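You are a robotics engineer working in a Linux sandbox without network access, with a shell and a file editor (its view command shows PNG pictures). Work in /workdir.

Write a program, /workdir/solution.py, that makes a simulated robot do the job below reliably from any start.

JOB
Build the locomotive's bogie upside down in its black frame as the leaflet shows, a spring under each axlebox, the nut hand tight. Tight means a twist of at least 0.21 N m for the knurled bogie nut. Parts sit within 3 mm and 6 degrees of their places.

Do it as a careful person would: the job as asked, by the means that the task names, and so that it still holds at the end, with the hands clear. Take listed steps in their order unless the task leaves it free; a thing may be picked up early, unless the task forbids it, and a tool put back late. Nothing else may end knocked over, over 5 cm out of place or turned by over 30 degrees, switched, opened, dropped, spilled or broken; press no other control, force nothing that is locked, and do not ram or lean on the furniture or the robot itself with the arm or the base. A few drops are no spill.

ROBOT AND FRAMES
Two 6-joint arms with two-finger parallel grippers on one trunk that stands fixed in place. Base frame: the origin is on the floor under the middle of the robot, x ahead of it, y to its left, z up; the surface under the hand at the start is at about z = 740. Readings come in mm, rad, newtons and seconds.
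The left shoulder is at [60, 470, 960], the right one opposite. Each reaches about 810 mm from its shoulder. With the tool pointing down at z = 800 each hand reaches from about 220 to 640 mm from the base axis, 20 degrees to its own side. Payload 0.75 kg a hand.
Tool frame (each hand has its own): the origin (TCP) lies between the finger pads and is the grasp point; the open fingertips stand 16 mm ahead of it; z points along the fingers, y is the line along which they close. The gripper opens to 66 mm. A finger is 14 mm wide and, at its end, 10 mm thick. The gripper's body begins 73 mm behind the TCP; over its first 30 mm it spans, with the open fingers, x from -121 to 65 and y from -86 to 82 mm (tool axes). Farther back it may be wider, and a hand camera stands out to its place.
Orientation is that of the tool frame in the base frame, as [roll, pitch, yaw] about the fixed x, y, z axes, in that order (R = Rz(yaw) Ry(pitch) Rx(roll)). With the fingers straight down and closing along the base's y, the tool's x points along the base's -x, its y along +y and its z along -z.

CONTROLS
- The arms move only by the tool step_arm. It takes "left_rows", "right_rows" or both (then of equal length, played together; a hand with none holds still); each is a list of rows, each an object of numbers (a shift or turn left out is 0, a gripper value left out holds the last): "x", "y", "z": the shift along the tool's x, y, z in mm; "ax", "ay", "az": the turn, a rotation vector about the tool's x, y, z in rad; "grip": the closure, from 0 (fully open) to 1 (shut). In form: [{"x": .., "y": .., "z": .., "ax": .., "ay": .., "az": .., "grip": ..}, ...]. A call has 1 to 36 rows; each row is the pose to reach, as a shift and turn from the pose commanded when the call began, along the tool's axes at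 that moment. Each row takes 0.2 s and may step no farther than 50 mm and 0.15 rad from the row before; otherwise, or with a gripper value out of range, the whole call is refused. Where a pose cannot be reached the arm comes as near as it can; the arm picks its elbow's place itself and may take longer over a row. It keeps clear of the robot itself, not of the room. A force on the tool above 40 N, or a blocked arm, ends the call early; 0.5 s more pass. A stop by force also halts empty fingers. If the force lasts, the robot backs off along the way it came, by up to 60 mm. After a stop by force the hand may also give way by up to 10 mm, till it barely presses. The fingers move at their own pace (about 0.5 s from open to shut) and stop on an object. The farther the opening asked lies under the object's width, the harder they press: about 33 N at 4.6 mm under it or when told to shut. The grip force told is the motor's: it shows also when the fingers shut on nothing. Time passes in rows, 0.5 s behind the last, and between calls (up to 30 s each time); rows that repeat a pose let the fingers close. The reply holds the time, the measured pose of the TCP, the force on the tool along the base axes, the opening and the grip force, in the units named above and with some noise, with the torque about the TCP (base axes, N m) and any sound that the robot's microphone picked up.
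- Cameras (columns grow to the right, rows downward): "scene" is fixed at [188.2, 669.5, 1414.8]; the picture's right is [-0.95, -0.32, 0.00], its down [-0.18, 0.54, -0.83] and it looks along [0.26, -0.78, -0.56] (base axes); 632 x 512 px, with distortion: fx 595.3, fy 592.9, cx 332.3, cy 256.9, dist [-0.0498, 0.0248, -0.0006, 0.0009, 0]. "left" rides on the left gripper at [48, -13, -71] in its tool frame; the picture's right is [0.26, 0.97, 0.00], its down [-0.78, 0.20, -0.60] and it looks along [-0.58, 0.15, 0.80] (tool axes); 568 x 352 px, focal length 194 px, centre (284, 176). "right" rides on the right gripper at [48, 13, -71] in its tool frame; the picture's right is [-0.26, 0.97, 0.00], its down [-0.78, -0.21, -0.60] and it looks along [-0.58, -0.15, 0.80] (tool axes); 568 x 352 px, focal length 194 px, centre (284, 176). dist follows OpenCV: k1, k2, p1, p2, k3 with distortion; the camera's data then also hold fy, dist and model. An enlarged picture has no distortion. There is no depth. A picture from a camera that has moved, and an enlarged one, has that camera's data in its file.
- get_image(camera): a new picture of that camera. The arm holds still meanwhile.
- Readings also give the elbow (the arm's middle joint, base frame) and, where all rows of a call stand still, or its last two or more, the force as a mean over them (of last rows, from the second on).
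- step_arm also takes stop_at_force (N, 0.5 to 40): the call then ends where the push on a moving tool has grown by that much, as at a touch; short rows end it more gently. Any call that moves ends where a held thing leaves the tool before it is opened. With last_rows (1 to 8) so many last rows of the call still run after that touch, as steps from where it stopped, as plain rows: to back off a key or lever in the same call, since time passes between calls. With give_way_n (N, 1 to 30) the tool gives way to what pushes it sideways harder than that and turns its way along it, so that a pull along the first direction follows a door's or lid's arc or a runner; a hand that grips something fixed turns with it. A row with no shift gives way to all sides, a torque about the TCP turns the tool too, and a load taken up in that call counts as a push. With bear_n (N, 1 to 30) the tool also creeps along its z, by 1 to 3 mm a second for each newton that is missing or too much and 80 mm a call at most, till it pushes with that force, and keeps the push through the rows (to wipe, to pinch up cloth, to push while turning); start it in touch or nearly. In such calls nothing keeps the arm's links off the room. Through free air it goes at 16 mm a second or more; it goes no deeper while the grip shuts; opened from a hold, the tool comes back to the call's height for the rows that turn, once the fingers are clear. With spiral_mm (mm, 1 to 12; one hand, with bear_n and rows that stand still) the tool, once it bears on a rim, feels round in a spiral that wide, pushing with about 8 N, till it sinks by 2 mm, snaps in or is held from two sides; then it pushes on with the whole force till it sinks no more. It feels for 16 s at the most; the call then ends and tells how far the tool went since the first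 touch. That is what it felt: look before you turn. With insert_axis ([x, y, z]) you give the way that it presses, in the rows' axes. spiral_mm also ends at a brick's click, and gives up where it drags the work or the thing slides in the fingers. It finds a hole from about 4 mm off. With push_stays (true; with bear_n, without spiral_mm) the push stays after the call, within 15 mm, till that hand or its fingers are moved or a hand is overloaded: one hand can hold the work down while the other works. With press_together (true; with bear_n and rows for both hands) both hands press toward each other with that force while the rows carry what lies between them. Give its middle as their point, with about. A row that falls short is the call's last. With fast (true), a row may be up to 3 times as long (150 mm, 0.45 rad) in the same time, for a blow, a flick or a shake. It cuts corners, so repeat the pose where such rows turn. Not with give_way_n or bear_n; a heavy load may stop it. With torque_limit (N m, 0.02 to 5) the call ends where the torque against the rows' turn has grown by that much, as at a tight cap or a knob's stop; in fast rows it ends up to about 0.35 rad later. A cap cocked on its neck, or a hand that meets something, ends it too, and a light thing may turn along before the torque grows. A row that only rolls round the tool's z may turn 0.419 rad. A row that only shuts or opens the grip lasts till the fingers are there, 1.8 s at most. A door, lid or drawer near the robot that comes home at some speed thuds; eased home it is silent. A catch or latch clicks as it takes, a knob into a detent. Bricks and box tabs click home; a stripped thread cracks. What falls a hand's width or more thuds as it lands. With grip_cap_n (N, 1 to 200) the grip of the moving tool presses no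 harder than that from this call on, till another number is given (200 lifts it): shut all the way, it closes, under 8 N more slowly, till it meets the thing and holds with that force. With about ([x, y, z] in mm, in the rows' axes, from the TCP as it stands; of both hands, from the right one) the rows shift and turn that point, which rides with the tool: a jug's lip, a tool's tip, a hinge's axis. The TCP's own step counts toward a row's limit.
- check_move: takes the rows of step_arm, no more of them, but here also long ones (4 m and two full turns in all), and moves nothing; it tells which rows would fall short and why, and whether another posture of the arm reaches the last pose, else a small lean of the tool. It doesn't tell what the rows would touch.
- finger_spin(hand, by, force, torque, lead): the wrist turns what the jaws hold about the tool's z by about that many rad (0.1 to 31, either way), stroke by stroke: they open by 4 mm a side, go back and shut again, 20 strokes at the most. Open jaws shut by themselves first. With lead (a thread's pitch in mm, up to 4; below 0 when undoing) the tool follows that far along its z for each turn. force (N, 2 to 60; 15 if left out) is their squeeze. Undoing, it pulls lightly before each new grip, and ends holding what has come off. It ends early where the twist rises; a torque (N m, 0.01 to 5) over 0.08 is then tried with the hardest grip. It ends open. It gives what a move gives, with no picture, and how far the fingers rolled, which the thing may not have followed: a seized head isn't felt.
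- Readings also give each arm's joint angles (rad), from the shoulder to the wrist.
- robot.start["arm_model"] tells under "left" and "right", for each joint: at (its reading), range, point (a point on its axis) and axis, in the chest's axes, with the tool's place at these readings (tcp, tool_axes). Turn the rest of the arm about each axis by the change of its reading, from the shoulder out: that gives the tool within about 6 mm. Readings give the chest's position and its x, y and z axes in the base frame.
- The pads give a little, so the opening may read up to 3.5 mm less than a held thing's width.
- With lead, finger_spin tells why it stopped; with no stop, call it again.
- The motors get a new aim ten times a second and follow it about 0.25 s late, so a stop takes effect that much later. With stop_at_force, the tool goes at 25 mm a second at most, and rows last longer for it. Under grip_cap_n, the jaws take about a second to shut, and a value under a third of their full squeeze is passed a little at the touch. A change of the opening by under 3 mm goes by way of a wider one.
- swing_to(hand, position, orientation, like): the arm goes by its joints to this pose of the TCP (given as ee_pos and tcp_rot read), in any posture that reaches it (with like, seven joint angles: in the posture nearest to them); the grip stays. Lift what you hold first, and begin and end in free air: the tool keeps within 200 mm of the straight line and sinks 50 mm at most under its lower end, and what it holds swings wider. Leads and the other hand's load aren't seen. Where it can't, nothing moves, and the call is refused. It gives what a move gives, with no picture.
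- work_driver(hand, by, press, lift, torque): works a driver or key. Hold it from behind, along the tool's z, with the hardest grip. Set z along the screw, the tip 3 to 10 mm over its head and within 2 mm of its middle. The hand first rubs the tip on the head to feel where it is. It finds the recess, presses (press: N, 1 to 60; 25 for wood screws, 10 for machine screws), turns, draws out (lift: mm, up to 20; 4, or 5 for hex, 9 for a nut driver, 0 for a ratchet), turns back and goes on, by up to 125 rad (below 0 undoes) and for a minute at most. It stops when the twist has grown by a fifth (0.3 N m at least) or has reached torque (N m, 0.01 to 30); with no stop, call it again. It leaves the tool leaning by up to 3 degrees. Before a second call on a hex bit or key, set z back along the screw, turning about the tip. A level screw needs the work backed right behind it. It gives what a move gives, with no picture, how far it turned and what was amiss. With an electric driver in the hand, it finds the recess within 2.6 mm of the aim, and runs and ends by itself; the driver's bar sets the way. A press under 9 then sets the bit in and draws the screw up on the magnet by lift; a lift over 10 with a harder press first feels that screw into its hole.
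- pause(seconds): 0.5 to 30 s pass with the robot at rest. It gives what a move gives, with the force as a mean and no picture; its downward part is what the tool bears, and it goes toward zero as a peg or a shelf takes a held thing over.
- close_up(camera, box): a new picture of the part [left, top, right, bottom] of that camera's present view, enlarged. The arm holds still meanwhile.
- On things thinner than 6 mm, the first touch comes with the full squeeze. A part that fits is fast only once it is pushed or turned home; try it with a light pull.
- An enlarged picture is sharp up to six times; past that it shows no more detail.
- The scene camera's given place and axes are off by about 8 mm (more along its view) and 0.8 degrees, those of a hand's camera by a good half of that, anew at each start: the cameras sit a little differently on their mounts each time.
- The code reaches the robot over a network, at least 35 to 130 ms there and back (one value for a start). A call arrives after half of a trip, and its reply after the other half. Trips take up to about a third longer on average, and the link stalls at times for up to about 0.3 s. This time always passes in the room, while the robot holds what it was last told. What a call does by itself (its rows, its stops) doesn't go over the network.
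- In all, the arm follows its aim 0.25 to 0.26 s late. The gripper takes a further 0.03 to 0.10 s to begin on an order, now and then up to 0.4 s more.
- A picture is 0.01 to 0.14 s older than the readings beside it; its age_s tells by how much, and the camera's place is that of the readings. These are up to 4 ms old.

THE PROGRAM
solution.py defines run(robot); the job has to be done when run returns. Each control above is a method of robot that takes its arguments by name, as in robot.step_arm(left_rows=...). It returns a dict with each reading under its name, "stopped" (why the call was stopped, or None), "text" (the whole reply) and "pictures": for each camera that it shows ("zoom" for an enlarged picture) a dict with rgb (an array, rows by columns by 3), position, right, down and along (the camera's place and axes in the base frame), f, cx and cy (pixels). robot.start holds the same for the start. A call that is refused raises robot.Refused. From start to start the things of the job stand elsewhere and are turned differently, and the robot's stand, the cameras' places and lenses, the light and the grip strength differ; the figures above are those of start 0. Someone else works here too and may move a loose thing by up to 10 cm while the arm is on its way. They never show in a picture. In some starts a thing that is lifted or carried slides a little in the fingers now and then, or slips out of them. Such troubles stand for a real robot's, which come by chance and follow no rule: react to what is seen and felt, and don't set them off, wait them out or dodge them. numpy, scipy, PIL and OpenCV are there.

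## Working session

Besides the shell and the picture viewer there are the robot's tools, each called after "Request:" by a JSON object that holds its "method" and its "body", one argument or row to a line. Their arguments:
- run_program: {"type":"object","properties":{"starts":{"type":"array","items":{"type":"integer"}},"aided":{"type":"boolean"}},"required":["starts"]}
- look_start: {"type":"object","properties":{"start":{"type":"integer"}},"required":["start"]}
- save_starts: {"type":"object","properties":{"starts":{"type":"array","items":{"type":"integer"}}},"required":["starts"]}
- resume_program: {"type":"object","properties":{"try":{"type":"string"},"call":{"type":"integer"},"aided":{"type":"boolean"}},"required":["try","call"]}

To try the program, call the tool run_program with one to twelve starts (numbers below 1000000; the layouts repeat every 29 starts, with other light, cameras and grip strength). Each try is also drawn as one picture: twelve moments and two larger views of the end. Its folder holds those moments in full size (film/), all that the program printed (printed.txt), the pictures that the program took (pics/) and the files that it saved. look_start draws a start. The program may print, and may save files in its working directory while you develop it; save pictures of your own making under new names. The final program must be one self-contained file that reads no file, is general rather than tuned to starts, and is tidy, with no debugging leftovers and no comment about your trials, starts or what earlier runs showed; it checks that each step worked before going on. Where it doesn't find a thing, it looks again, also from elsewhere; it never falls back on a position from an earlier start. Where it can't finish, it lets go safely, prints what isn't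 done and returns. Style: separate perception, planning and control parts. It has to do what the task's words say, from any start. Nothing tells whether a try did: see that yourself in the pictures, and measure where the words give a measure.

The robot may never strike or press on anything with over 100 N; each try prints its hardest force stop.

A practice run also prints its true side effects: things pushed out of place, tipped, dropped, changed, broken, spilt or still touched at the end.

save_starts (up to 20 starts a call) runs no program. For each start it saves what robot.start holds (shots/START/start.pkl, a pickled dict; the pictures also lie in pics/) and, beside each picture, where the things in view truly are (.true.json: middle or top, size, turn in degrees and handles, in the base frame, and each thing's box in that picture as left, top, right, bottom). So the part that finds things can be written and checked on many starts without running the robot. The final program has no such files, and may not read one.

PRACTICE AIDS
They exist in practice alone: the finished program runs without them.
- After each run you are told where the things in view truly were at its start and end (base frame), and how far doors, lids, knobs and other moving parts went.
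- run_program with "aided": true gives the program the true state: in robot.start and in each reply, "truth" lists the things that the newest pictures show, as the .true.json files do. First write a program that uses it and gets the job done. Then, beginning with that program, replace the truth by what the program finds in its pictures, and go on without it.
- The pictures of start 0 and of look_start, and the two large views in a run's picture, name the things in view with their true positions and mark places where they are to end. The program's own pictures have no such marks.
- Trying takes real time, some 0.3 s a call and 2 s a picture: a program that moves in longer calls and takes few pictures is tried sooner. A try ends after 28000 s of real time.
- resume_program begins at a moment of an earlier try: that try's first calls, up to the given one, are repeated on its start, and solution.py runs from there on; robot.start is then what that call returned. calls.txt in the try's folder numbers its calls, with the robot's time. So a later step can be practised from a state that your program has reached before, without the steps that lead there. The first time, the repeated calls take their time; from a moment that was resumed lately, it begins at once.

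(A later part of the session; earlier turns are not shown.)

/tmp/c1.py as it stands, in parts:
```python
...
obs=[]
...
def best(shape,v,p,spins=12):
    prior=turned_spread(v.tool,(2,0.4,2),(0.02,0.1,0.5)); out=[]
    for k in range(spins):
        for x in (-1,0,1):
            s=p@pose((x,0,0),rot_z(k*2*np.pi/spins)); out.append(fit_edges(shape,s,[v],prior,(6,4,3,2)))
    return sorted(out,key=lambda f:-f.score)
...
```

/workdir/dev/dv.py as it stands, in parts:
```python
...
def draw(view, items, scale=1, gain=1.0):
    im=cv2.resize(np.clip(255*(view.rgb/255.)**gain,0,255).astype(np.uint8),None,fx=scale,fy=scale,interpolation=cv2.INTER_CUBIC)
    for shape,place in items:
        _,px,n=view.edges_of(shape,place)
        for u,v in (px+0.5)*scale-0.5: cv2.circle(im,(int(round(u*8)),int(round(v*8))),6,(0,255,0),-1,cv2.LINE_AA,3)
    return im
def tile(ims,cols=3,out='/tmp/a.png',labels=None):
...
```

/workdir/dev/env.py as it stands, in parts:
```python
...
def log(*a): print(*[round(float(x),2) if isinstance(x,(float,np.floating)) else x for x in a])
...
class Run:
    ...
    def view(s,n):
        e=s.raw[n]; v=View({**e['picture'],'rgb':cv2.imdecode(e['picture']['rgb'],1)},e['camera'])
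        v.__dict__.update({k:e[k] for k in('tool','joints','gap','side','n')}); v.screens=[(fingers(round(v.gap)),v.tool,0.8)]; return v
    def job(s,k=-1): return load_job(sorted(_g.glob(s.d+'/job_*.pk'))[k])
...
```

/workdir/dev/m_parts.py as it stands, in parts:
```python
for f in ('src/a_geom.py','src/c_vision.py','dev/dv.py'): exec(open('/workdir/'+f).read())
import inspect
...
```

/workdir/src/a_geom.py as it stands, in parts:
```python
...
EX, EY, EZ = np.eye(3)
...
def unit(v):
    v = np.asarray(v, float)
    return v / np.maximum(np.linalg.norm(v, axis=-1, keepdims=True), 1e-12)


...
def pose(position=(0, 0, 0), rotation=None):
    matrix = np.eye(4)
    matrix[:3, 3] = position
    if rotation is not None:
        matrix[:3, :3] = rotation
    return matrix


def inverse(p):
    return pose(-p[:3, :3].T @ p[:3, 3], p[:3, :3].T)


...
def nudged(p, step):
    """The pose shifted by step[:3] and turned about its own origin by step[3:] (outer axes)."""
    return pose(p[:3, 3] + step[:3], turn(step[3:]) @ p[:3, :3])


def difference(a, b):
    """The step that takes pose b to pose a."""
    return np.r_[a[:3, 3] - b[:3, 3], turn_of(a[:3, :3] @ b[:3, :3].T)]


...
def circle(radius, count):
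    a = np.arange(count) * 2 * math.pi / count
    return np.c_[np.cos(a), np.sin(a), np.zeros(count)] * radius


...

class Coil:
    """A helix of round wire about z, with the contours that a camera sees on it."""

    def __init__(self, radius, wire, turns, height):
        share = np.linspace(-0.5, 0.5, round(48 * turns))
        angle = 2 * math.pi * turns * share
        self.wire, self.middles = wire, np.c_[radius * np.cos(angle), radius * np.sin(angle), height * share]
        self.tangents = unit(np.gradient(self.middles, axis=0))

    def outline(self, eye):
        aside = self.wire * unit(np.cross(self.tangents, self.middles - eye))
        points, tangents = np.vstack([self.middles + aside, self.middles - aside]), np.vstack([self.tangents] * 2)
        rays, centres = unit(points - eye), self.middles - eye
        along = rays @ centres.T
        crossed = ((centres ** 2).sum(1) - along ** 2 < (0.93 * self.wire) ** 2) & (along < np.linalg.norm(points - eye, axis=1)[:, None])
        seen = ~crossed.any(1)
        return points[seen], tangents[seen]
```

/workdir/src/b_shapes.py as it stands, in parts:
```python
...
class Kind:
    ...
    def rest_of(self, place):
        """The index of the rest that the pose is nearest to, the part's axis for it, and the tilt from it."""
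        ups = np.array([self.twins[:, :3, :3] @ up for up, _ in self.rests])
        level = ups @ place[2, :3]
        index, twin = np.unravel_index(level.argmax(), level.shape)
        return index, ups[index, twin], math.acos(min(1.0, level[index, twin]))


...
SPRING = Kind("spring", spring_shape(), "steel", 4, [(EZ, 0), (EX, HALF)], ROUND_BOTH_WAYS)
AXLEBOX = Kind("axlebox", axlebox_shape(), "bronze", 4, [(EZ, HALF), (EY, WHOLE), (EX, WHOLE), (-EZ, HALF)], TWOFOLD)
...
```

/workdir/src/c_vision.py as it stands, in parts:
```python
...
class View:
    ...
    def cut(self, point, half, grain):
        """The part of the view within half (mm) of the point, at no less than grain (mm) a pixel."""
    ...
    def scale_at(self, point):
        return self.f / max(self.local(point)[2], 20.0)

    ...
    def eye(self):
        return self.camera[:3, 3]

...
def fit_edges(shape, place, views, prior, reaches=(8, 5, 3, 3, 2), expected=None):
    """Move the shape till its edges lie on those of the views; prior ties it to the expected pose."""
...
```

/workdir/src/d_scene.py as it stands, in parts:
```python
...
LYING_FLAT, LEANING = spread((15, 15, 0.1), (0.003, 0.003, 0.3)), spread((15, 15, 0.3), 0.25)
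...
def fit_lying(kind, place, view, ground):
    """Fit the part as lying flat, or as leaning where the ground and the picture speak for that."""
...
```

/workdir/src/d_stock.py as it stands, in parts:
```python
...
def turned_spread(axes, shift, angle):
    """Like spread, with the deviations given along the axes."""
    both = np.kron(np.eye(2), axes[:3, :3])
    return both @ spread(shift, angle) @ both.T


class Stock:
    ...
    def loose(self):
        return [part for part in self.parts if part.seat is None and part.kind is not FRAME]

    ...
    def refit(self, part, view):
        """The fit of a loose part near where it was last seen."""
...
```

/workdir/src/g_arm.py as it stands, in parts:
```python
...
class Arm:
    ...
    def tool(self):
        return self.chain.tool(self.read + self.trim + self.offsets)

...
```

```bash
cd /workdir; cat src/i_job.py; cat dev/devlib.py dev/env.py dev/lg.py dev/t_plan.py dev/build.py
```

```text
# ======================================================================================
# Control: the job
# ======================================================================================

NUT_PITCH, NUT_TORQUE = 1.25, 0.3
FEELING_ROUND = [(0, 0), (0, 0), (1.5, 0), (-1.5, 0), (0, 1.5), (0, -1.5)]


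class Job(Bench):
    """Builds the bogie step by step, looking before and after each."""

    def __init__(self, robot):
        super().__init__(robot)
        self.seats, self.planner = seats_in_order(), None

    def build(self):
        self.get_to_know()
        self.planner = Planner(self.stock, self.left, self.right)
        for seat in self.seats:
            self.fill(seat)
            checkpoint(self)  # DEV

    def fill(self, seat):
        for _ in range(16):
            try:
                self.work_on(seat)
            except Trouble as trouble:
                log("TROUBLE", trouble)  # DEV
                self.recover()
            if seat.part:
                return
        raise Trouble(f"the {seat.kind.name} could not be fitted")

    def work_on(self, seat):
        """Make one move that brings a part to the seat or nearer to it."""
        move = self.choose(seat)
        if self.pick_up(move):
            if move.seat:
                self.insert(move)
            else:
                self.put_down(move)

    def choose(self, seat):
        stock = self.stock
        if FRAME in stock.missing() or not any(part.kind is seat.kind for part in stock.loose()):
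            self.search(lambda: {FRAME, seat.kind} & set(stock.missing()), None)
        if FRAME in stock.missing():
            raise Trouble("the frame was not found")
        parts = sorted((part for part in stock.loose() if part.kind is seat.kind),
                       key=lambda part: norm(part.middle - self.right.chain.shoulder) + 100 * len(part.failed_picks))
        for way in (lambda part: self.planner.plan(part, seat)[0], lambda part: self.planner.unblocking(part, seat)):
            for part in parts:
                move = way(part)
                if move:
                    log("PLAN", move.part.kind.name, move.arm.side, "seat" if move.seat else "table", move.start[:3, 3], move.goal[:3, 3], "cost %.2f" % move.cost, "lean", np.degrees(lean_of(np.array([move.pick, move.goal @ move.grasp]))), move.width, move.opening, move.release, inverse(move.grasp)[:3, 3], "t", move.arm.reply["time_s"], "cpu", cpu())  # DEV
                    return move
        raise Trouble(f"no {seat.kind.name} can be reached")

    # ---- taking ----

    def lose(self, part):
        """Forget the part's place, and search for it from there."""
        log("LOST", part.kind.name, part.middle)  # DEV
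        self.stock.parts.remove(part)
        self.search(lambda: part.kind in self.stock.missing(), part.middle)

    def sight(self, arm, part):
        """Look at the part from where the hand is; tells whether it is there."""
        view = arm.look(part.surroundings)
        fit = self.stock.refit(part, view)
        log("  sight", fit.score, fit.flat, fit.pose[:3, 3], fit.pose[:3, 3] - part.middle, truth_near(part, self))  # DEV
        seen = fit.score > SURE[part.kind] - 0.07
        if seen:
            part.pose = fit.pose
        return seen

    def pick_up(self, move):
        """Take the part as planned; tells whether that could be done."""
        arm, part, kind = move.arm, move.part, move.part.kind
        arm.open_to(min(OPENING, move.opening + 12))
        self.travel(arm, arm.chain.within_reach(hover_over(kind, move.pick)))
        if not self.sight(arm, part):
            if not (self.face([arm], part.middle, 170, without=part) and self.sight(arm, part)):
                self.lose(part)
                return False
            self.travel(arm, arm.chain.within_reach(hover_over(kind, move.pick)))
        if not self.planner.adapt(move):
            return False
        arm.open_to(move.opening)
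        arm.follow([arm.chain.within_reach(tool) for tool in
                    line(arm.tool, backed(move.pick, APPROACH)) + line(backed(move.pick, APPROACH), backed(move.pick, 9))])
        above = arm.ease(move.pick[:3, 3], aside=0.9, stride=5.0)
        arm.open_to(0)
        log("  grip", above, arm.gap, move.width, difference(arm.tool, move.pick) * np.r_[1, 1, 1, 57, 57, 57])  # DEV
        if not arm.holds(move.width):
            part.failed_picks.append(move.pick)
            arm.open_to(move.opening)
            arm.go_straight(backed(arm.tool, APPROACH))
            return False
        off = inverse(move.start) @ arm.tool
        move.grasp = shifted(move.grasp, (off[:3, 3] - move.grasp[:3, 3]) @ move.grasp[:3, [0, 2]] @ move.grasp[:3, [0, 2]].T)
        self.move = move
        arm.go_straight(raised(arm.tool, 14), 40)
        return True

    def check_hold(self, move):
        """Look at the part in the hand and note how it is held."""
        arm, part = move.arm, move.part
        part.pose = arm.tool @ inverse(move.grasp)
        if not arm.holds(move.width):
            raise Trouble(f"the {part.kind.name} has left the fingers")
        view = arm.look(part.box)
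        fit = fit_held(part.kind, view, move.grasp)
        log("  held", fit.score, fit.count, difference(inverse(view.tool) @ fit.pose, inverse(move.grasp)) * np.r_[1, 1, 1, 57, 57, 57])  # DEV
        note_fit(view, part.kind, fit)  # DEV
        if fit.score > 0.4:
            part.pose, move.grasp = fit.pose, inverse(fit.pose) @ view.tool
        return view

    def let_go(self, move):
        arm = move.arm
        move.part.pose, self.move = arm.tool @ inverse(move.grasp), None
        arm.open_to(move.release)

    def put_down(self, move):
        arm, part = move.arm, move.part
        self.travel(arm, raised(move.goal @ move.grasp, 25))
        self.check_hold(move)
        goal = move.goal @ move.grasp
        goal = raised(goal, max(0.0, 0.8 - self.stock.room().height(goal[None], move.release)[0]))
        arm.go_straight(raised(goal, 9))
        arm.ease(goal[:3, 3], aside=3.0, above=0.7, stride=4.5)
        self.let_go(move)
        part.pose, part.failed_picks = levelled(part.kind, part.pose), []
        part.pose = raised(part.pose, -self.stock.ground.float_of(*part.body))
        arm.go_straight(raised(backed(arm.tool, 10), 14), 50)

    # ---- fitting ----

    def sight_frame(self, arm, *zoomed):
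        """Look at the frame from where the hand is; tells whether it is there."""
        view = arm.look()
        fit = self.stock.refit_frame([view, *zoomed])
        log("  frame", fit.score, fit.count, difference(fit.pose, self.stock.frame.pose) * np.r_[1, 1, 1, 57, 57, 57], "z", fit.pose[2, 3])  # DEV
        note_fit(view, FRAME, fit)  # DEV
        seen = fit.score > SURE[FRAME] - 0.12 and fit.count > 200
        if seen:
            self.stock.move_frame(fit.pose)
        return seen

    def line_up(self, move, in_frame):
        """Hold the part over its seat, by the pictures; returns the tool's pose with the part seated."""
        arm, seat = move.arm, move.seat
        for _ in range(5):
            hover = raised(self.stock.frame.pose @ in_frame @ move.grasp, seat.clear + 9)
            if norm(difference(hover, arm.tool)[:2]) > 12:
                self.travel(arm, hover)
            else:
                arm.go_straight(hover)
            if not self.sight_frame(arm, self.check_hold(move)):
                raise Trouble("the frame is not where it was")
            goal = self.stock.frame.pose @ in_frame @ move.grasp
            off = difference(raised(goal, seat.clear + 9), arm.tool)
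            if norm(off[:3]) < 4.5 and norm(off[3:]) < rad(1.8):
                break
        return goal

    def lower(self, arm, goal, seat):
        """Take the part down to its seat; tells whether nothing barred the way."""
        point = goal[:3, 3]
        if arm.tool[2, 3] - point[2] > seat.entry + 16:
            arm.go_straight(raised(goal, seat.entry + 11), 40)
        arm.ease(point + (seat.entry + 3) * EZ, aside=0.5, above=1.5)
        height = max(seat.entry - 5.5, seat.drop)
        if arm.ease(point + height * EZ, aside=2.0, above=1.2, stride=4.5) > 2.5:
            return False
        while height > seat.drop + 8:
            height -= 7
            arm.go_straight(raised(goal, height), GENTLE, trust=0.2)
            if arm.tool[2, 3] - point[2] > height + 4.5:
                return False
        return arm.ease(point + (seat.drop + 0.3) * EZ, aside=2.5, stride=4.5) < 2.8

    def insert(self, move):
        arm, part, seat = move.arm, move.part, move.seat
        in_frame = raised(inverse(self.stock.frame.pose) @ move.goal, -seat.drop)
        for x, y in FEELING_ROUND:
            goal = shifted(self.line_up(move, in_frame), self.stock.frame.pose[:3, :3] @ (x, y, 0))
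            if part.kind is NUT:
                return self.screw_on(move, goal)
            if self.lower(arm, goal, seat):
                break
            log("  BARRED", arm.tool[2, 3] - goal[2, 3])  # DEV
            arm.go_straight(raised(arm.tool, goal[2, 3] + seat.clear + 9 - arm.tool[2, 3]), 40)
        else:
            raise Trouble(f"the {part.kind.name} does not go in")
        self.let_go(move)
        arm.go_straight(raised(arm.tool, seat.clear + 12), 50)
        seat.part, part.seat = part, seat
        self.stock.move_frame(self.stock.frame.pose)
        self.inspect(arm, seat)

    def inspect(self, arm, seat):
        """Look whether the part sits in its seat; if not, it counts as loose again."""
        part, stock = seat.part, self.stock
        arm.open_to(45)
        self.face([arm], part.middle, 150 if part.kind in SMALL else 200, without=part)
        self.sight_frame(arm)
        view = arm.look(part.box).screened(stock.room(part).bodies)
        fit = fit_edges(part.kind.shape, part.pose, [view], spread(3, 0.1), (10, 7, 5, 3, 3, 2))
        off = difference(inverse(stock.frame.pose) @ aligned(part.kind, fit.pose, part.pose), seat.pose)
        log("  SEATED", part.kind.name, fit.score, fit.count, off * np.r_[1, 1, 1, 57, 57, 57], truth_near(part, self))  # DEV
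        note_fit(view, part.kind, fit)  # DEV

    def screw_on(self, move, goal):
        arm, seat = move.arm, move.seat
        point = goal[:3, 3]
        arm.ease(point + (seat.entry + 3) * EZ, aside=0.5, above=1.5)
        log("  nut at", arm.ease(point + (seat.entry - 6) * EZ, aside=2.0, stride=3.0) + seat.entry - 6)  # DEV
        checkpoint(self, "nut")  # DEV
        for _ in range(6):
            arm.take(self.robot.finger_spin(hand=arm.side, by=31, lead=NUT_PITCH, torque=NUT_TORQUE))
            log("  spin", arm.tool[:3, 3] - point, arm.reply["stopped"], {k: v for k, v in arm.reply.items() if not k.startswith(("left", "right", "chest", "text", "truth"))})  # DEV
            if arm.reply["stopped"]:
                break
        arm.lose_aim()
        self.let_go(move)
        arm.go_straight(raised(arm.tool, 30), 50)
        seat.part, move.part.seat = move.part, seat
        self.stock.move_frame(self.stock.frame.pose)
        self.inspect(arm, seat)

    # ---- when things go wrong ----

    def recover(self):
        """Get the hand free after trouble: put down what it holds, or search for what it has lost."""
        move = self.move
        if move and move.arm.holds(move.width):
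            move.arm.go_straight(raised(move.arm.tool, 25), 40)
            aside = self.planner.setting_aside(move)
            if aside:
                self.move = aside
                return self.put_down(aside)
        self.move = None
        for arm in (self.left, self.right):
            if arm.tool[2, 3] < TABLE + 150:
                arm.open_to(arm.gap + 8)
                arm.go_straight(raised(backed(arm.tool, 10), 20), 50)
        if move:
            move.part.pose = move.arm.tool @ inverse(move.grasp)
            self.lose(move.part)


def run(robot):
    job = Job(robot)
    job = resumed(job, robot)  # DEV
    try:
        job.build()
    except Trouble as trouble:
        print("Not done:", trouble)
    for arm in (job.right, job.left):
        job.park(arm)

import pickle, time, os, sys
np.set_printoptions(precision=2, suppress=True, linewidth=250)
TAG, STATE = [""], dict(n=0, calls=0, truth=[], fits=0)
cpu = lambda: round(time.process_time(), 1)
def log(*a):
    a = [round(float(x), 2) if isinstance(x, (float, np.floating)) else x for x in a]
    with open("log.txt", "a") as f: print(*a, file=f)
def keep_view(view, picture):
    STATE["n"] += 1; view.n = STATE["n"]
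    with open("views.pks", "ab") as f:
        pickle.dump(dict(n=view.n, picture={**picture, "rgb": cv2.imencode(".png", picture["rgb"])[1]}, camera=view.camera, tool=view.tool, joints=view.joints, gap=view.gap, side=view.side), f)
    log("    view", view.n, "f %.0f" % view.f)
def note_fit(view, kind, fit):
    with open("fits.pks", "ab") as f: pickle.dump((view.n, kind.name, fit.pose, fit.score, [(getattr(s, "label", None), p) for s, p, _ in view.screens]), f)
for _k in LARGE + SMALL: _k.shape.label = _k.name
NAMES = {'bogie frame': 'frame', 'bogie spring': 'spring', 'bronze axlebox': 'axlebox', 'wheel set': 'wheel set', 'keep plate': 'keep plate', 'thick washer': 'washer', 'knurled bogie nut': 'nut'}
def truth_near(part, job):
    T = STATE["truth"]
    if "board" not in STATE: return ""
    M = job.stock.ground.board @ inverse(flat_pose(*STATE["board"][:2], 0))
    c = [(apply(M, t["centre"]), t) for t in T if NAMES.get(t["name"]) == part.kind.name]
    if not c: return ""
    p, t = min(c, key=lambda e: norm(e[0] - part.middle))
    out = "true %s tilt %s" % (p, t["tilt"])
    F = [t for t in T if t["name"] == "bogie frame"]
    if part.seat and F: out += " in frame %s" % apply(inverse(flat_pose(*F[0]["centre"][:2], rad(F[0]["yaw"]))), t["centre"])
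    return out
class _P(pickle.Pickler):
    def persistent_id(self, o):
        if isinstance(o, Kind): return ("kind", o.name)
        if isinstance(o, Spy): return ("robot", 0)
        if type(o) is type and o.__name__ in ("Job", "Arm", "Chain", "Stock", "Ground", "Part", "Seat", "Move", "Planner", "Calibration") : return ("class", o.__name__)
def load_job(path, robot=None):
    class U(pickle.Unpickler):
        def persistent_load(self, pid):
            return robot if pid[0] == "robot" else globals()[pid[1]] if pid[0] == "class" else [k for k in LARGE + SMALL if k.name == pid[1]][0]
    import gzip
    return U(gzip.open(path, "rb")).load()
def checkpoint(job, tag=""):
    import gzip
    with gzip.open("job_%04d%s.pk" % (STATE["calls"], tag), "wb", compresslevel=1) as f: _P(f).dump(job)
class Spy:
    def __init__(self, robot): self.robot, self.start, self.Refused = robot, robot.start, robot.Refused; self.note(robot.start)
    def note(self, r):
        if r.get("truth"):
            STATE["truth"] = r["truth"]
            for t in r["truth"]:
                if t["name"] == "bogie parts board": STATE["board"] = t["centre"]
        r.pop("truth", None)
    def __getattr__(self, name):
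        def call(**k):
            STATE["calls"] += 1
            r = getattr(self.robot, name)(**k); self.note(r)
            odd = {key: r[key] for key in r if not key.startswith(("left_", "right_", "chest")) and key not in ("text", "stopped", "time_s", "pictures", "taken") and "joints allow" not in key and "times; it" not in key}
            if odd or r["stopped"]: log("  !!", STATE["calls"], name, r["stopped"], odd, r["text"][:400] if name != "step_arm" or r["stopped"] else "")
            return r
        return call
RESUME = None
def resumed(job, robot):
    spy = Spy(robot)
    if RESUME: job = load_job(RESUME, spy); STATE["calls"] = int(os.path.basename(RESUME)[4:8])
    job.robot = job.left.robot = job.right.robot = spy
    return job
import glob as _g
for _f in sorted(_g.glob('/workdir/src/*.py')): exec(compile(open(_f).read(),_f,'exec'))
for _f in ('devlib','dv','plot','truth'): exec(open('/workdir/dev/%s.py'%_f).read().split("if __name__")[0])
def log(*a): print(*[round(float(x),2) if isinstance(x,(float,np.floating)) else x for x in a])
def load(run):
    d=pickle.load(open(sorted(glob.glob(f'/workdir/runs/{run}*'))[0]+'/views.pkl','rb')); V=[]
    for e in d['views']:
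        v=View(e['picture'],e['camera']); v.__dict__.update({k:e[k] for k in e if k not in('camera',)}); V.append(v)
    return V,d
def bright(rgb,g=0.7): return np.clip(255*(rgb/255.)**g,0,255).astype(np.uint8)
class FakeRobot:
    def __init__(s,n): s.start=pickle.load(open(f'/workdir/shots/{n}/start.pkl','rb'))
def arms_of(n):
    r=FakeRobot(n); return {s:Arm(r,s) for s in ('left','right')}
def greyed(v):
    g=np.stack(np.meshgrid(np.arange(0,568,4),np.arange(0,352,4)),-1).reshape(-1,2)
    seen=v.sees(v.eye+300*v.rays(g),-5); im=bright(v.rgb).copy()
    for u,w in g[~seen]: im[w,u]=(255,0,0)
    return im
def calibrated8():
    V,d=load('008'); A=arms_of(0); vals,th=pickle.load(open('/workdir/dev/cal8.pkl','rb'))
    for a,v in zip(A.values(),vals): a.offsets,a.mount=v[:6].copy(),nudged(a.nominal_mount,v[6:])
    for v in V: A[v.side].orient(v)
    return V,flat_pose(*th['board'])
def ortho(v,P,x0,x1,y0,y1,z,res):
    X,Y=np.meshgrid(np.arange(x0,x1,res),np.arange(y1,y0,-res)); pts=apply(P,np.dstack([X,Y,X*0+z]))
    im=cv2.remap(bright(v.rgb),*v.project(pts).astype(np.float32).transpose(2,0,1),cv2.INTER_CUBIC)
    for x in np.arange(math.ceil(x0/20)*20,x1,20): u=int((x-x0)/res); cv2.line(im,(u,0),(u,6),(255,0,0)); cv2.putText(im,'%d'%x,(u-10,28),0,0.35,(255,0,0))
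    for y in np.arange(math.ceil(y0/20)*20,y1,20): u=int((y1-y)/res); cv2.line(im,(0,u),(6,u),(255,0,0)); cv2.putText(im,'%d'%y,(8,u+4),0,0.35,(255,0,0))
    return im
def survey(n):
    """calibrated views of run 017, truth moved into the calibrated frame"""
    V,d=load('017_start%d'%n); A=arms_of(n)
    for a,v in zip(A.values(),d['cal']): a.offsets,a.mount=v[:6].copy(),nudged(a.nominal_mount,v[6:])
    for v in V: A[v.side].orient(v)
    B=flat_pose(*d['things']['board']); T=d['truth']; c=[t for t in T if t['name']=='bogie parts board'][0]['centre']
    M=B@inverse(flat_pose(c[0],c[1],0))
    for t in T+[v.tag for v in V if isinstance(v.tag,dict)]: t['p']=apply(M,t['centre'])
    return V,B,T,A
SURVEYS=(1,3,4,6,7,10,12,13)
KIND={'bogie frame':FRAME,'bogie spring':SPRING,'bronze axlebox':AXLEBOX,'wheel set':WHEEL_SET,'keep plate':KEEP_PLATE,'thick washer':WASHER,'knurled bogie nut':NUT}
def stream(path):
    out=[]
    with open(path,'rb') as f:
        while True:
            try: out.append(pickle.load(f))
            except EOFError: return out
def rundir(run): return sorted(_g.glob('/workdir/runs/%s'%run.replace('_','_start')))[0]
BYNAME={k.name:k for k in LARGE+SMALL}
class Run:
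    def __init__(s,run):
        s.d=rundir(run); s.raw={e['n']:e for e in stream(s.d+'/views.pks')}
        s.fits=stream(s.d+'/fits.pks') if os.path.exists(s.d+'/fits.pks') else []
    def view(s,n):
        e=s.raw[n]; v=View({**e['picture'],'rgb':cv2.imdecode(e['picture']['rgb'],1)},e['camera'])
        v.__dict__.update({k:e[k] for k in('tool','joints','gap','side','n')}); v.screens=[(fingers(round(v.gap)),v.tool,0.8)]; return v
    def job(s,k=-1): return load_job(sorted(_g.glob(s.d+'/job_*.pk'))[k])
    def show(s,ns,cols=4,size=300,half=None,overlay=True):
        ims=[];lab=[]
        for n in ns:
            v=s.view(n); F=[f for f in s.fits if f[0]==n]
            if half and F: v=v.cut(F[0][2][:3,3],half,0.01)
            k=size/v.size[0]
            ims.append(draw(v,[(BYNAME[f[1]].shape,f[2]) for f in F] if overlay else [],k,0.7)); lab.append('%d %s'%(n,' '.join('%.2f'%f[3] for f in F)))
        tile(ims,cols,labels=lab)
"""lg.py RUN_START regex [from_regex] [count] : filtered, compacted log"""
import sys,re,glob
d=sorted(glob.glob('/workdir/runs/%s'%sys.argv[1].replace('_','_start')))[0]
L=[l.rstrip() for l in open(d+'/log.txt') if 'joints allow' not in l and "'taken'" not in l and 'times; it' not in l]
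if len(sys.argv)>3 and sys.argv[3]:
    a=sys.argv[3].split('#'); hits=[i for i,l in enumerate(L) if re.search(a[0],l)]; L=L[hits[int(a[1]) if len(a)>1 else 0]:]
n=0; last=None
for l in L:
    if re.search(sys.argv[2],l):
        l=re.sub(r'(\d+\.\d)\d+(?=[\s\]])',lambda m:m.group(0) if abs(float(m.group(0)))<1 else m.group(1),l); l=re.sub(r'(?<=\S) +',' ',l).replace('[ ','[').replace(' ]',']').replace('array','')
        if l!=last: print(l[:300]); n+=1
        last=l
        if n>=(int(sys.argv[4]) if len(sys.argv)>4 else 60): break
exec(open('/workdir/dev/env.py').read())
import time,sys
for n in map(int,sys.argv[1:]):
    j=load_job('/workdir/dev/stock%d.pk'%n); S=j.stock; j.planner=Planner(S,j.left,j.right); j.search=lambda *a:None
    out=[]; T0=time.time(); L=log; log=lambda *a:None
    for seat in seats_in_order():
        for k in range(6):
            t=time.time()
            try: m=j.choose(seat)
            except Trouble as e: out.append('[%s %.1fs]'%(e,time.time()-t)); break
            ln=np.degrees(lean_of(np.array([m.pick,m.goal@m.grasp])))
            out.append('%s%s(%d,%d)%s c%.1f l%d/%d w%d %.1fs;'%(m.arm.side[0].upper(),m.part.kind.name[:2],*m.start[:2,3],'' if m.seat else '>(%d,%d)'%tuple(m.goal[:2,3]),m.cost,*ln,m.width,time.time()-t))
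            if m.seat: m.part.seat=seat; S.move_frame(S.frame.pose); break
            m.part.pose=levelled(m.part.kind,m.goal); m.part.pose=raised(m.part.pose,-S.ground.float_of(*m.part.body))
    print(n,'%.0fs'%(time.time()-T0),' '.join(out))
"""python3 dev/build.py [final | EXPERIMENT.py]"""
import glob,sys,re
arg=sys.argv[1] if len(sys.argv)>1 else None
text=''.join(open(f).read()+'\n' for f in sorted(glob.glob('/workdir/src/*.py')))
if arg=='final':
    text=''.join(l for l in text.splitlines(True) if not l.rstrip().endswith('# DEV'))
    text=re.sub(r'\n{4,}','\n\n\n',text).rstrip()+'\n'
else:
    text+=open('/workdir/dev/devlib.py').read()
    if arg: text+='\n'+open(arg).read()
compile(text,'solution.py','exec')
open('/workdir/solution.py','w').write(text); print(len(text.splitlines()),'lines')
```

```bash
cd /workdir; cat /tmp/c1.py; cat dev/dv.py | head -60; ls runs/018_start10 | head -30
```

```text
exec(open('/workdir/dev/env.py').read())
obs=[]
for run in ('018_2','018_10'):
    R=Run(run); last=None
    for f in R.fits:
        if f[1]=='spring' and R.raw[f[0]]['gap']<20 and (last is None or f[0]-last>7):
            v=R.view(f[0]); last=f[0]; obs.append([v.cut(f[2][:3,3],14,0.01),pose(apply(v.tool,(0,0,13)),v.tool[:3,:3]),run])
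print(len(obs))
def best(shape,v,p,spins=12):
    prior=turned_spread(v.tool,(2,0.4,2),(0.02,0.1,0.5)); out=[]
    for k in range(spins):
        for x in (-1,0,1):
            s=p@pose((x,0,0),rot_z(k*2*np.pi/spins)); out.append(fit_edges(shape,s,[v],prior,(6,4,3,2)))
    return sorted(out,key=lambda f:-f.score)
if __name__=='__main__':
  for hand in (1,-1):
    for turns in (4.5,5,5.5,6):
        C=Coil(4.8,1.05,turns,11.9*hand); print(hand,turns,np.array([best(C,o[0],o[1],8)[0].score for o in obs[:5]]))
import pickle, sys, glob, os
from scipy.spatial import cKDTree
np.set_printoptions(precision=2, suppress=True, linewidth=200)
def cam_of(p): return pose(p['position'], Rotation.from_matrix(np.array([p['right'],p['down'],p['along']]).T).as_matrix())
def tool_of(l,h): return pose(l[h+'_ee_pos'], Rotation.from_euler('xyz',l[h+'_tcp_rot']).as_matrix())
def draw(view, items, scale=1, gain=1.0):
    im=cv2.resize(np.clip(255*(view.rgb/255.)**gain,0,255).astype(np.uint8),None,fx=scale,fy=scale,interpolation=cv2.INTER_CUBIC)
    for shape,place in items:
        _,px,n=view.edges_of(shape,place)
        for u,v in (px+0.5)*scale-0.5: cv2.circle(im,(int(round(u*8)),int(round(v*8))),6,(0,255,0),-1,cv2.LINE_AA,3)
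    return im
def tile(ims,cols=3,out='/tmp/a.png',labels=None):
    h=max(i.shape[0] for i in ims); w=max(i.shape[1] for i in ims)
    W=np.zeros((h*((len(ims)+cols-1)//cols),w*min(cols,len(ims)),3),np.uint8)
    for k,i in enumerate(ims):
        i=np.ascontiguousarray(i)
        if i.ndim==2: i=np.dstack([i]*3)
        if labels: cv2.putText(i,str(labels[k]),(3,14),0,0.45,(255,255,0),1)
        W[(k//cols)*h:(k//cols)*h+i.shape[0],(k%cols)*w:(k%cols)*w+i.shape[1]]=i
    cv2.imwrite(out,W[:,:,::-1])
def groups(run):
    L=pickle.load(open(glob.glob(f'/workdir/runs/{run}*')[0]+'/log.pkl','rb')); G=[]
    for i,(t,r,l,c) in enumerate(L):
        for k,p in r['pictures'].items():
            if G and G[-1]['l'] is not None and np.allclose(G[-1]['pics'][0]['position'],p['position'],atol=0.35) and G[-1]['l']['time_s']==l['time_s']: G[-1]['pics'].append(p)
            else: G.append(dict(tag=t,l=l,pics=[p],i=i,hand=k,cmd=c))
    return G
def fit_dims(make, P, free, obs, iters=6, prior=None, reach=(6,4,3,3,3,2,2,2), verbose=True, damp=1.0):
    """obs: list of [views, pose]; refines poses in place and returns dims"""
    P=dict(P); prior=spread(20,0.2) if prior is None else prior
    for it in range(iters):
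        S=make(**P); SS=[make(**{**P,k:P[k]+0.05}) for k in free]
        n=len(free); H=np.zeros((n+6*len(obs),)*2); g=np.zeros(len(H)); sc=[]
        for j,o in enumerate(obs):
            f=fit_edges(S,o[1],o[0],prior,reaches=(reach[it],)*2); o[1]=f.pose; sc.append(f.score)
            for v in o[0]:
                pts,px,nr=v.edges_of(S,o[1])
                if len(pts)<5: continue
                off,w=v.nearest_edges(px,nr,reach[it]); rate=v.pixel_rates(pts,nr)
                back=inverse(o[1]); loc=apply(back,pts); eye=apply(back,v.eye)
                p0,t0=S.outline(eye); t=t0[cKDTree(p0).query(loc)[1]]
                J=np.zeros((len(pts),len(H)))
                feat=lambda p,t: np.c_[p,3*t*t,3*t*np.roll(t,1,1)]
                for k,S2 in enumerate(SS):
                    p2,t2=S2.outline(eye); idx=cKDTree(feat(p2,t2)).query(feat(loc,t))[1]; d=p2[idx]-loc
                    d-=t*(d*t).sum(1,keepdims=True); d[np.linalg.norm(d,axis=1)>0.15]=0
                    J[:,k]=(rate*(d@o[1][:3,:3].T)).sum(1)/0.05
                J[:,n+6*j:n+6*j+6]=np.c_[rate,np.cross(pts-o[1][:3,3],rate)]
                w=w/(1+(off/(0.5*reach[it]))**2)**2
                H+=(J*w[:,None]).T@J; g+=(J*w[:,None]).T@off
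            H[n+6*j:n+6*j+6,n+6*j:n+6*j+6]+=prior
        H[:n,:n]+=np.eye(n)*damp
        d=np.linalg.solve(H,g)
        for k,key in enumerate(free): P[key]+=d[k]
        for j,o in enumerate(obs): o[1]=nudged(o[1],d[n+6*j:n+6*j+6])
    sd=np.sqrt(np.diag(np.linalg.inv(H)))
    if verbose: print('scores',np.array(sc)); print(', '.join('%s=%.2f(%.2f)'%(k,P[k],sd[i]) for i,k in enumerate(free)))
    return P
calls.txt
film
film.png
fits.pks
job_0272.pk
job_0318.pk
job_0383.pk
job_0481.pk
job_0511.pk
job_0541.pk
job_0576.pk
log.txt
pics
printed.txt
solution.py
views.pks
```

```bash
cd /workdir; cat > /tmp/c2.py <<'EOF'
exec(open('/tmp/c1.py').read().split("if __name__")[0])
C=Coil(4.8,1.05,4.5,11.9)
ims=[];lab=[]
for o in obs[:8]:
    f=best(C,o[0],o[1],8)[0]; k=330/o[0].size[0]
    ims+= [draw(o[0],[],k,0.7)]; lab+=['']
    o.append(f)
ims2=[draw(o[0],[(C,o[3].pose)],330/o[0].size[0],0.7) for o in obs[:8]]
tile(ims[:4]+ims2[:4]+ims[4:]+ims2[4:],4)
for o in obs[:8]: print(o[3].score, difference(inverse(o[0].tool)@o[3].pose, pose((0,0,13)))[:3], np.degrees((inverse(o[0].tool)@o[3].pose)[:2,2]), o[0].size, o[0].scale_at(o[1][:3,3]))
EOF
python3 /tmp/c2.py
```

```text
10
0.7221714838290307 [-0.52 -0.29  0.89] [3.36 0.99] [228. 229.] 8.508953505586149
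0.5967943856868718 [ 0.54  0.02 -0.72] [ 2.33 -0.06] [252. 252.] 9.105557201385254
0.6974801205914805 [-1.7  -0.34  1.24] [3.46 0.73] [257. 257.] 9.170054898228392
0.6916004531104994 [-1.65 -0.15  1.12] [ 1.38 -0.63] [236. 236.] 8.429101719712957
0.6160358719348228 [-1.54 -0.11  1.02] [-0.22 -0.3 ] [261. 262.] 9.32064132468259
0.6416285629064717 [-0.58  0.02 -0.81] [ 0.7  -0.06] [261. 261.] 9.306007467530316
0.49579053765196673 [-1.76  0.05  1.15] [-1.81  0.47] [222. 222.] 8.228730444858666
0.4806007884984223 [-1.31 -0.08  0.68] [2.29 0.29] [249. 249.] 9.115767324550678
```

View /tmp/a.png

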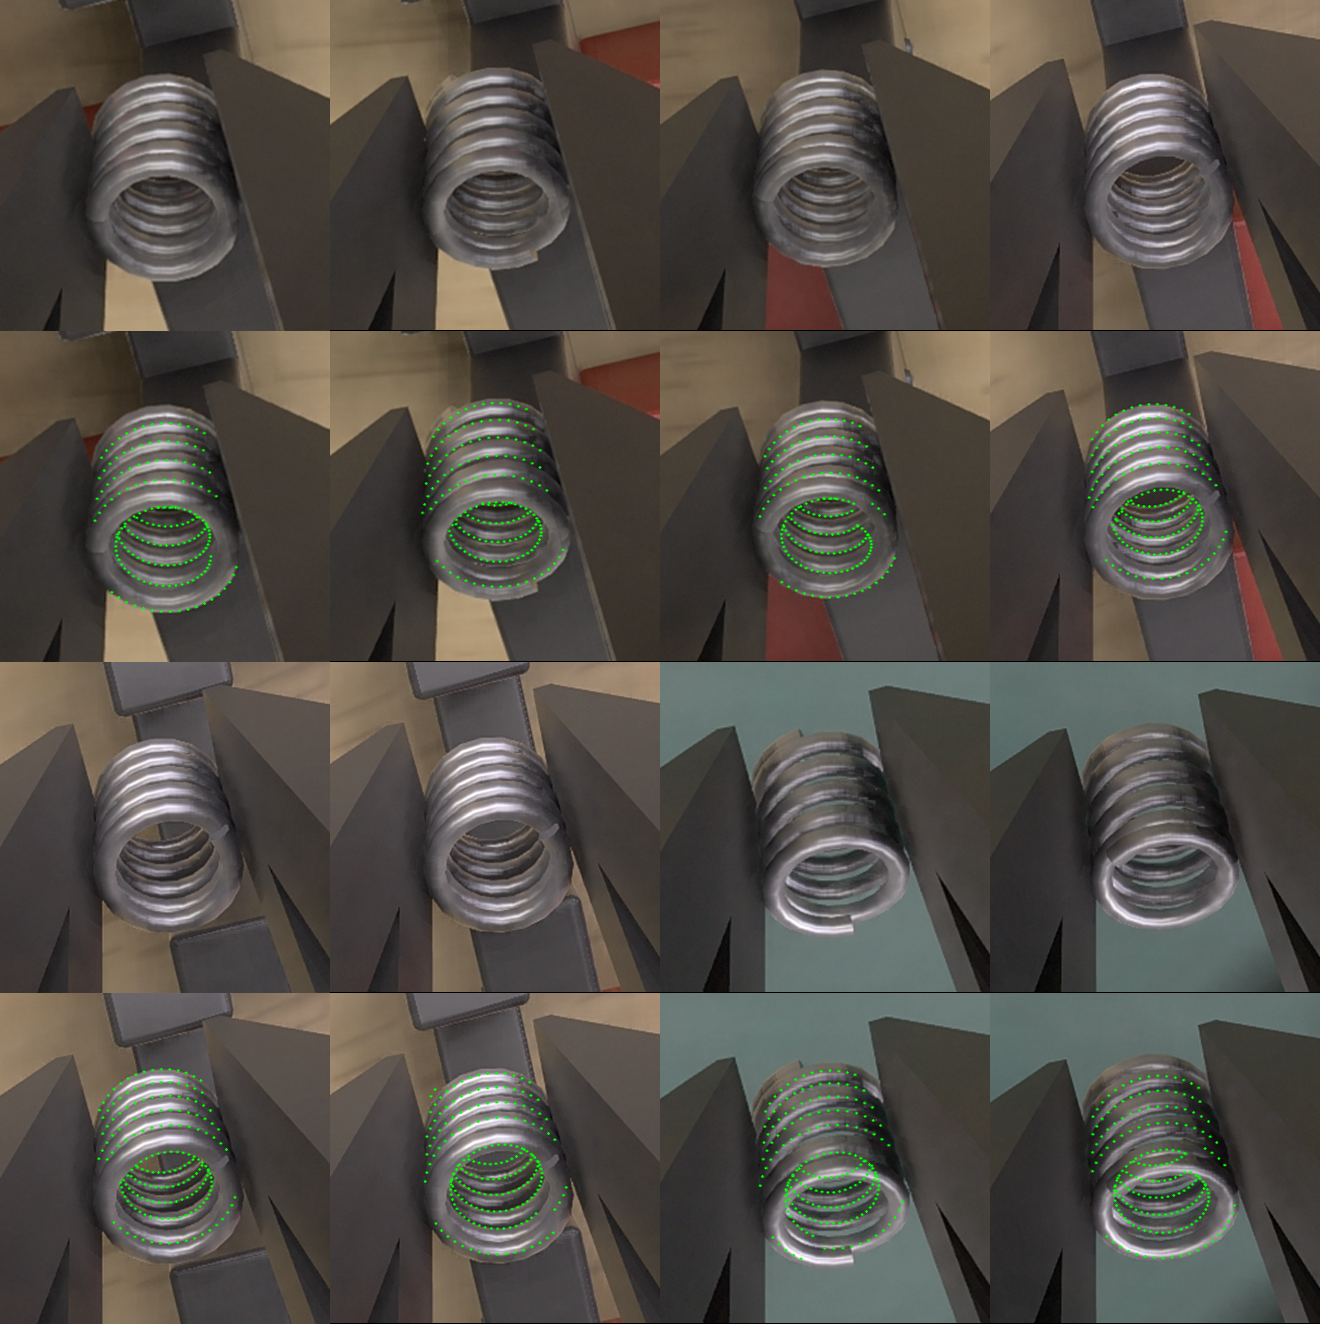

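```bash
cd /workdir; cat > /tmp/c3.py <<'EOF'
exec(open('/workdir/dev/env.py').read())
import re
class Coil2:
    def __init__(s,R=4.8,r=1.05,h=5.95,valley=True,inner=True):
        s.R,s.r,s.h,s.valley,s.inner=R,r,h,valley,inner
    def outline(s,eye):
        radial=circle(1,60); tang=np.cross(EZ,radial); up=np.sign(eye[2])*EZ; P=[];T=[]
        toward=radial@unit(eye*(1,1,0))
        for end in (1,-1):
            mid=s.R*radial+end*s.h*up; a=unit(np.cross(tang,mid-eye)); a*=np.sign((a*radial).sum(1))[:,None]
            keep=(toward>0.15) if end<0 else (toward<2 if s.valley else toward<0.3)
            P.append((mid+s.r*a)[keep]);T.append(tang[keep])
            if end>0 and s.inner:
                keep=toward>-2 if s.inner==1 else toward>0.3
                P.append((mid-s.r*a)[keep]);T.append(tang[keep])
        reach,b=math.hypot(*eye[:2]),math.atan2(eye[1],eye[0]); Ro=s.R+s.r-0.1
        for a in (b+math.acos(Ro/reach),b-math.acos(Ro/reach)):
            z=np.linspace(-s.h,s.h,16); P.append(np.c_[z*0+Ro*math.cos(a),z*0+Ro*math.sin(a),z]);T.append(np.tile(EZ,(16,1)))
        return np.vstack(P),np.vstack(T)
obs=[]
for run in ('018_2','018_10'):
    R=Run(run); plan=None; vn=None; k=0
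    for l in open(R.d+'/log.txt'):
        if l.startswith('PLAN'): plan=l; k+=1; cnt=0
        m=re.match(r'\s+view (\d+) f',l)
        if m: vn=int(m.group(1))
        if l.startswith('  held') and 'spring' in plan:
            d=[float(x) for x in re.findall(r'\[([^\]]*)\]',l)[0].split()]
            f=[f for f in R.fits if f[0]==vn][0]; v=R.view(vn); rel=inverse(v.tool)@f[2]
            if cnt==0: g=nudged(rel,-np.array(d)/np.r_[1,1,1,57,57,57])
            cnt+=1
            if cnt<=3: obs.append((v.cut(f[2][:3,3],15,0.01),v.tool@g,'%s/%d'%(run[4:],k)))
def go(shape,prior,name):
    out=[]
    for v,p,t in obs:
        f=fit_edges(shape,p,[v],turned_spread(v.tool,*prior),(14,10,7,5,3,3)); d=difference(inverse(v.tool)@f.pose,inverse(v.tool)@p)
        out.append((f,'%s:%.2f x%.1f z%.1f a%.0f'%(t,f.score,d[0],d[2],57*d[4])))
    print(name,'|'.join(o[1] for o in out)); return [o[0] for o in out]
if __name__=='__main__':
    tight=((1.5,0.4,0.3),(0.01,0.01,0.01))
    go(SPRING.shape,tight,'old')
    F=go(Coil2(),tight,'tori'); go(Coil2(valley=False,inner=2),tight,'sil')
    tile([draw(o[0],[(Coil2(),f.pose)],260/o[0].size[0],0.7) for o,f in zip(obs,F)][:20],5,labels=[o[2] for o in obs])
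EOF
python3 /tmp/c3.py
```

```text
old 2/1:0.50 x-0.2 z0.1 a0|2/1:0.50 x-0.2 z0.0 a-0|2/2:0.51 x0.5 z-0.1 a0|2/2:0.43 x-0.0 z0.1 a-0|2/3:0.45 x0.4 z0.1 a1|2/4:0.57 x0.1 z-0.0 a0|2/4:0.59 x0.1 z-0.0 a0|10/1:0.55 x-0.5 z0.0 a-0|10/1:0.56 x-0.5 z0.1 a-0|10/1:0.52 x-0.4 z-0.0 a-0|10/2:0.52 x-0.6 z-0.1 a-0|10/3:0.53 x0.3 z0.1 a-0|10/4:0.45 x-0.2 z0.1 a-0|10/4:0.47 x-0.2 z0.1 a-0|10/5:0.42 x0.5 z0.2 a-0|10/6:0.58 x-0.2 z-0.0 a0|10/6:0.60 x-0.1 z-0.1 a0|10/8:0.49 x-0.0 z0.2 a0|10/9:0.56 x-0.2 z-0.0 a0|10/9:0.57 x-0.2 z0.0 a0|10/9:0.60 x-0.1 z-0.2 a-0|10/10:0.54 x0.0 z-0.1 a-0
tori 2/1:0.46 x-0.3 z0.0 a-0|2/1:0.57 x-0.4 z0.1 a0|2/2:0.54 x0.4 z-0.1 a0|2/2:0.53 x0.4 z-0.1 a0|2/3:0.46 x-0.5 z0.0 a0|2/4:0.60 x0.1 z-0.2 a0|2/4:0.57 x0.1 z-0.1 a1|10/1:0.61 x-0.5 z0.0 a0|10/1:0.58 x-0.5 z-0.0 a0|10/1:0.53 x0.2 z0.1 a0|10/2:0.55 x-0.6 z0.1 a-0|10/3:0.39 x0.1 z0.0 a-0|10/4:0.58 x0.0 z-0.0 a-0|10/4:0.59 x0.1 z0.0 a-0|10/5:0.38 x-0.3 z-0.1 a0|10/6:0.53 x-0.0 z-0.1 a-1|10/6:0.52 x-0.0 z0.1 a-1|10/8:0.53 x-0.1 z0.1 a0|10/9:0.54 x-0.1 z-0.2 a0|10/9:0.58 x-0.1 z-0.2 a1|10/9:0.50 x-0.2 z-0.0 a0|10/10:0.59 x-0.1 z-0.2 a1
sil 2/1:0.44 x-0.5 z0.0 a0|2/1:0.48 x-0.4 z0.0 a0|2/2:0.57 x0.5 z-0.1 a0|2/2:0.55 x0.5 z-0.1 a0|2/3:0.37 x-0.4 z-0.0 a-0|2/4:0.58 x0.2 z-0.2 a0|2/4:0.57 x0.2 z-0.0 a-0|10/1:0.49 x0.4 z-0.1 a-0|10/1:0.51 x0.4 z-0.0 a-0|10/1:0.48 x0.4 z-0.0 a-0|10/2:0.55 x-0.6 z0.1 a-1|10/3:0.38 x0.5 z0.0 a-0|10/4:0.58 x-0.1 z0.1 a-0|10/4:0.59 x-0.1 z0.1 a-0|10/5:0.37 x0.6 z0.1 a-0|10/6:0.59 x-0.1 z-0.1 a0|10/6:0.66 x-0.2 z-0.1 a0|10/8:0.51 x0.0 z0.0 a-0|10/9:0.56 x-0.1 z-0.2 a0|10/9:0.63 x-0.1 z-0.2 a0|10/9:0.52 x0.4 z0.1 a0|10/10:0.56 x-0.0 z-0.2 a0
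```

View /tmp/a.png

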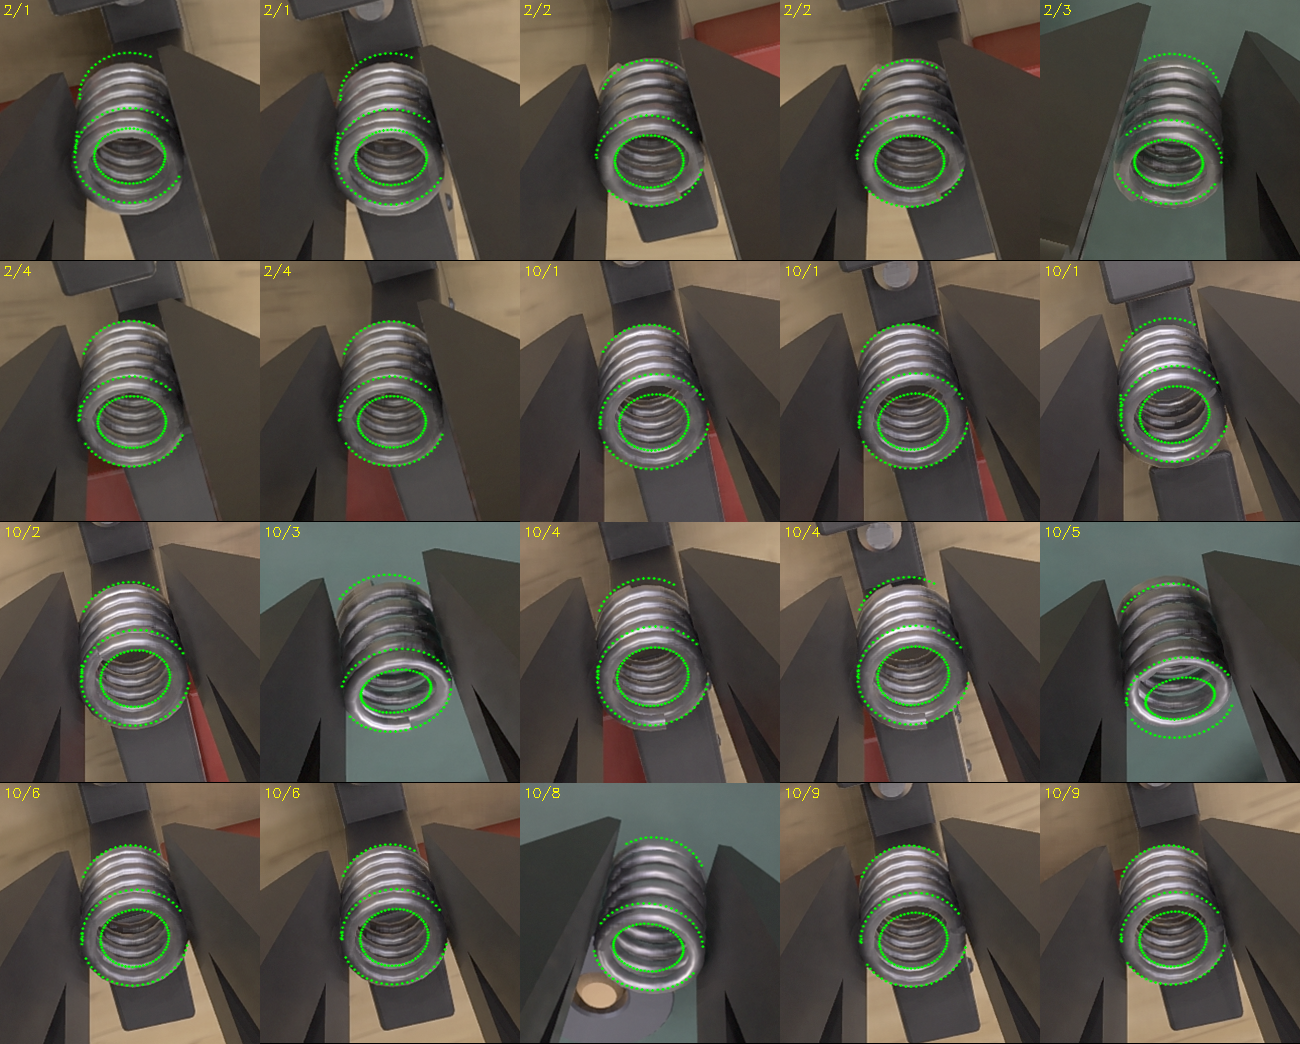

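```bash
cd /workdir; python3 - <<'EOF'
s=open('src/a_geom.py').read()
s=s[:s.index('\n\nclass Coil:')]
open('src/a_geom.py','w').write(s)
EOF
python3 dev/lg.py 018_10 '.' 'PLAN axlebox left' 14; cat > /tmp/d1.py <<'EOF'
exec(open('/workdir/dev/env.py').read())
R=Run('018_10'); j=R.job(-1); S=j.stock; n=max(R.raw); v=R.view(n)
p=[p for p in S.loose() if p.kind is AXLEBOX][0]; print(p.pose,p.score,p.kind.rest_of(p.pose))
f=S.refit(p,v); print(f.pose,f.score,f.parts,f.flat)
g=fit_lying(AXLEBOX,fit_edges(AXLEBOX.shape,p.pose,[v],LYING_FLAT,(12,8,6)).pose,v,S.ground); print(g.score,g.pose)
tile([draw(v,[],1,0.7),draw(v,[(AXLEBOX.shape,f.pose)],1,0.7),draw(v,[p.body],1,0.7),draw(v,[(AXLEBOX.shape,g.pose)],1,0.7)],2)
EOF
python3 /tmp/d1.py
```

```text
PLAN axlebox left table [450.5 197.7 761.0] [416. -16. 761.] cost 2.9 lean [7.4 7.5] 18.6 32.6 27.6 [0. 0. 11.] t 566.5 cpu 58.0
      rows 577 left 2 None [312.6 470.1 1019.7] 45.1
      rows 578 right 15 None [321.5 -469.2 1027.0] 45.2
      rows 579 left 17 None [444.3 189.4 813.6] 45.1
    view 165 f 442
  sight 0.62 True [450.1 198.0 761.] [-0.45 0.32 -0.01] true [451.2 198.0 761.] tilt 0
TROUBLE no axlebox can be reached
      rows 581 left 2 None [443.5 188.1 813.3] 53.0
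      rows 582 left 6 None [443.5 187.4 839.6] 53.0
TROUBLE no axlebox can be reached
      rows 583 left 2 None [443.1 187.9 840.6] 61.2
      rows 584 left 6 None [442.9 187.4 870.5] 61.2
TROUBLE no axlebox can be reached
      rows 585 left 2 None [442.9 187.0 870.9] 65.6
[[  0.61  -0.79  -0.   450.56]
 [  0.79   0.61   0.   197.73]
 [ -0.    -0.     1.   761.01]
 [  0.     0.     0.     1.  ]] 0.7366835211241787 (np.int64(0), array([0., 0., 1.]), 0.0021329475712603954)
[[ -0.62  -0.79   0.   450.11]
 [ -0.79   0.62  -0.   198.05]
 [ -0.    -0.    -1.   761.  ]
 [  0.     0.     0.     1.  ]] 0.6173348074602856 (0.5801945322584369, 0.6568525611893787) True
0.648006221509658 [[  0.62  -0.79  -0.   450.21]
 [  0.79   0.62   0.   198.21]
 [  0.    -0.     1.   761.04]
 [  0.     0.     0.     1.  ]]
```

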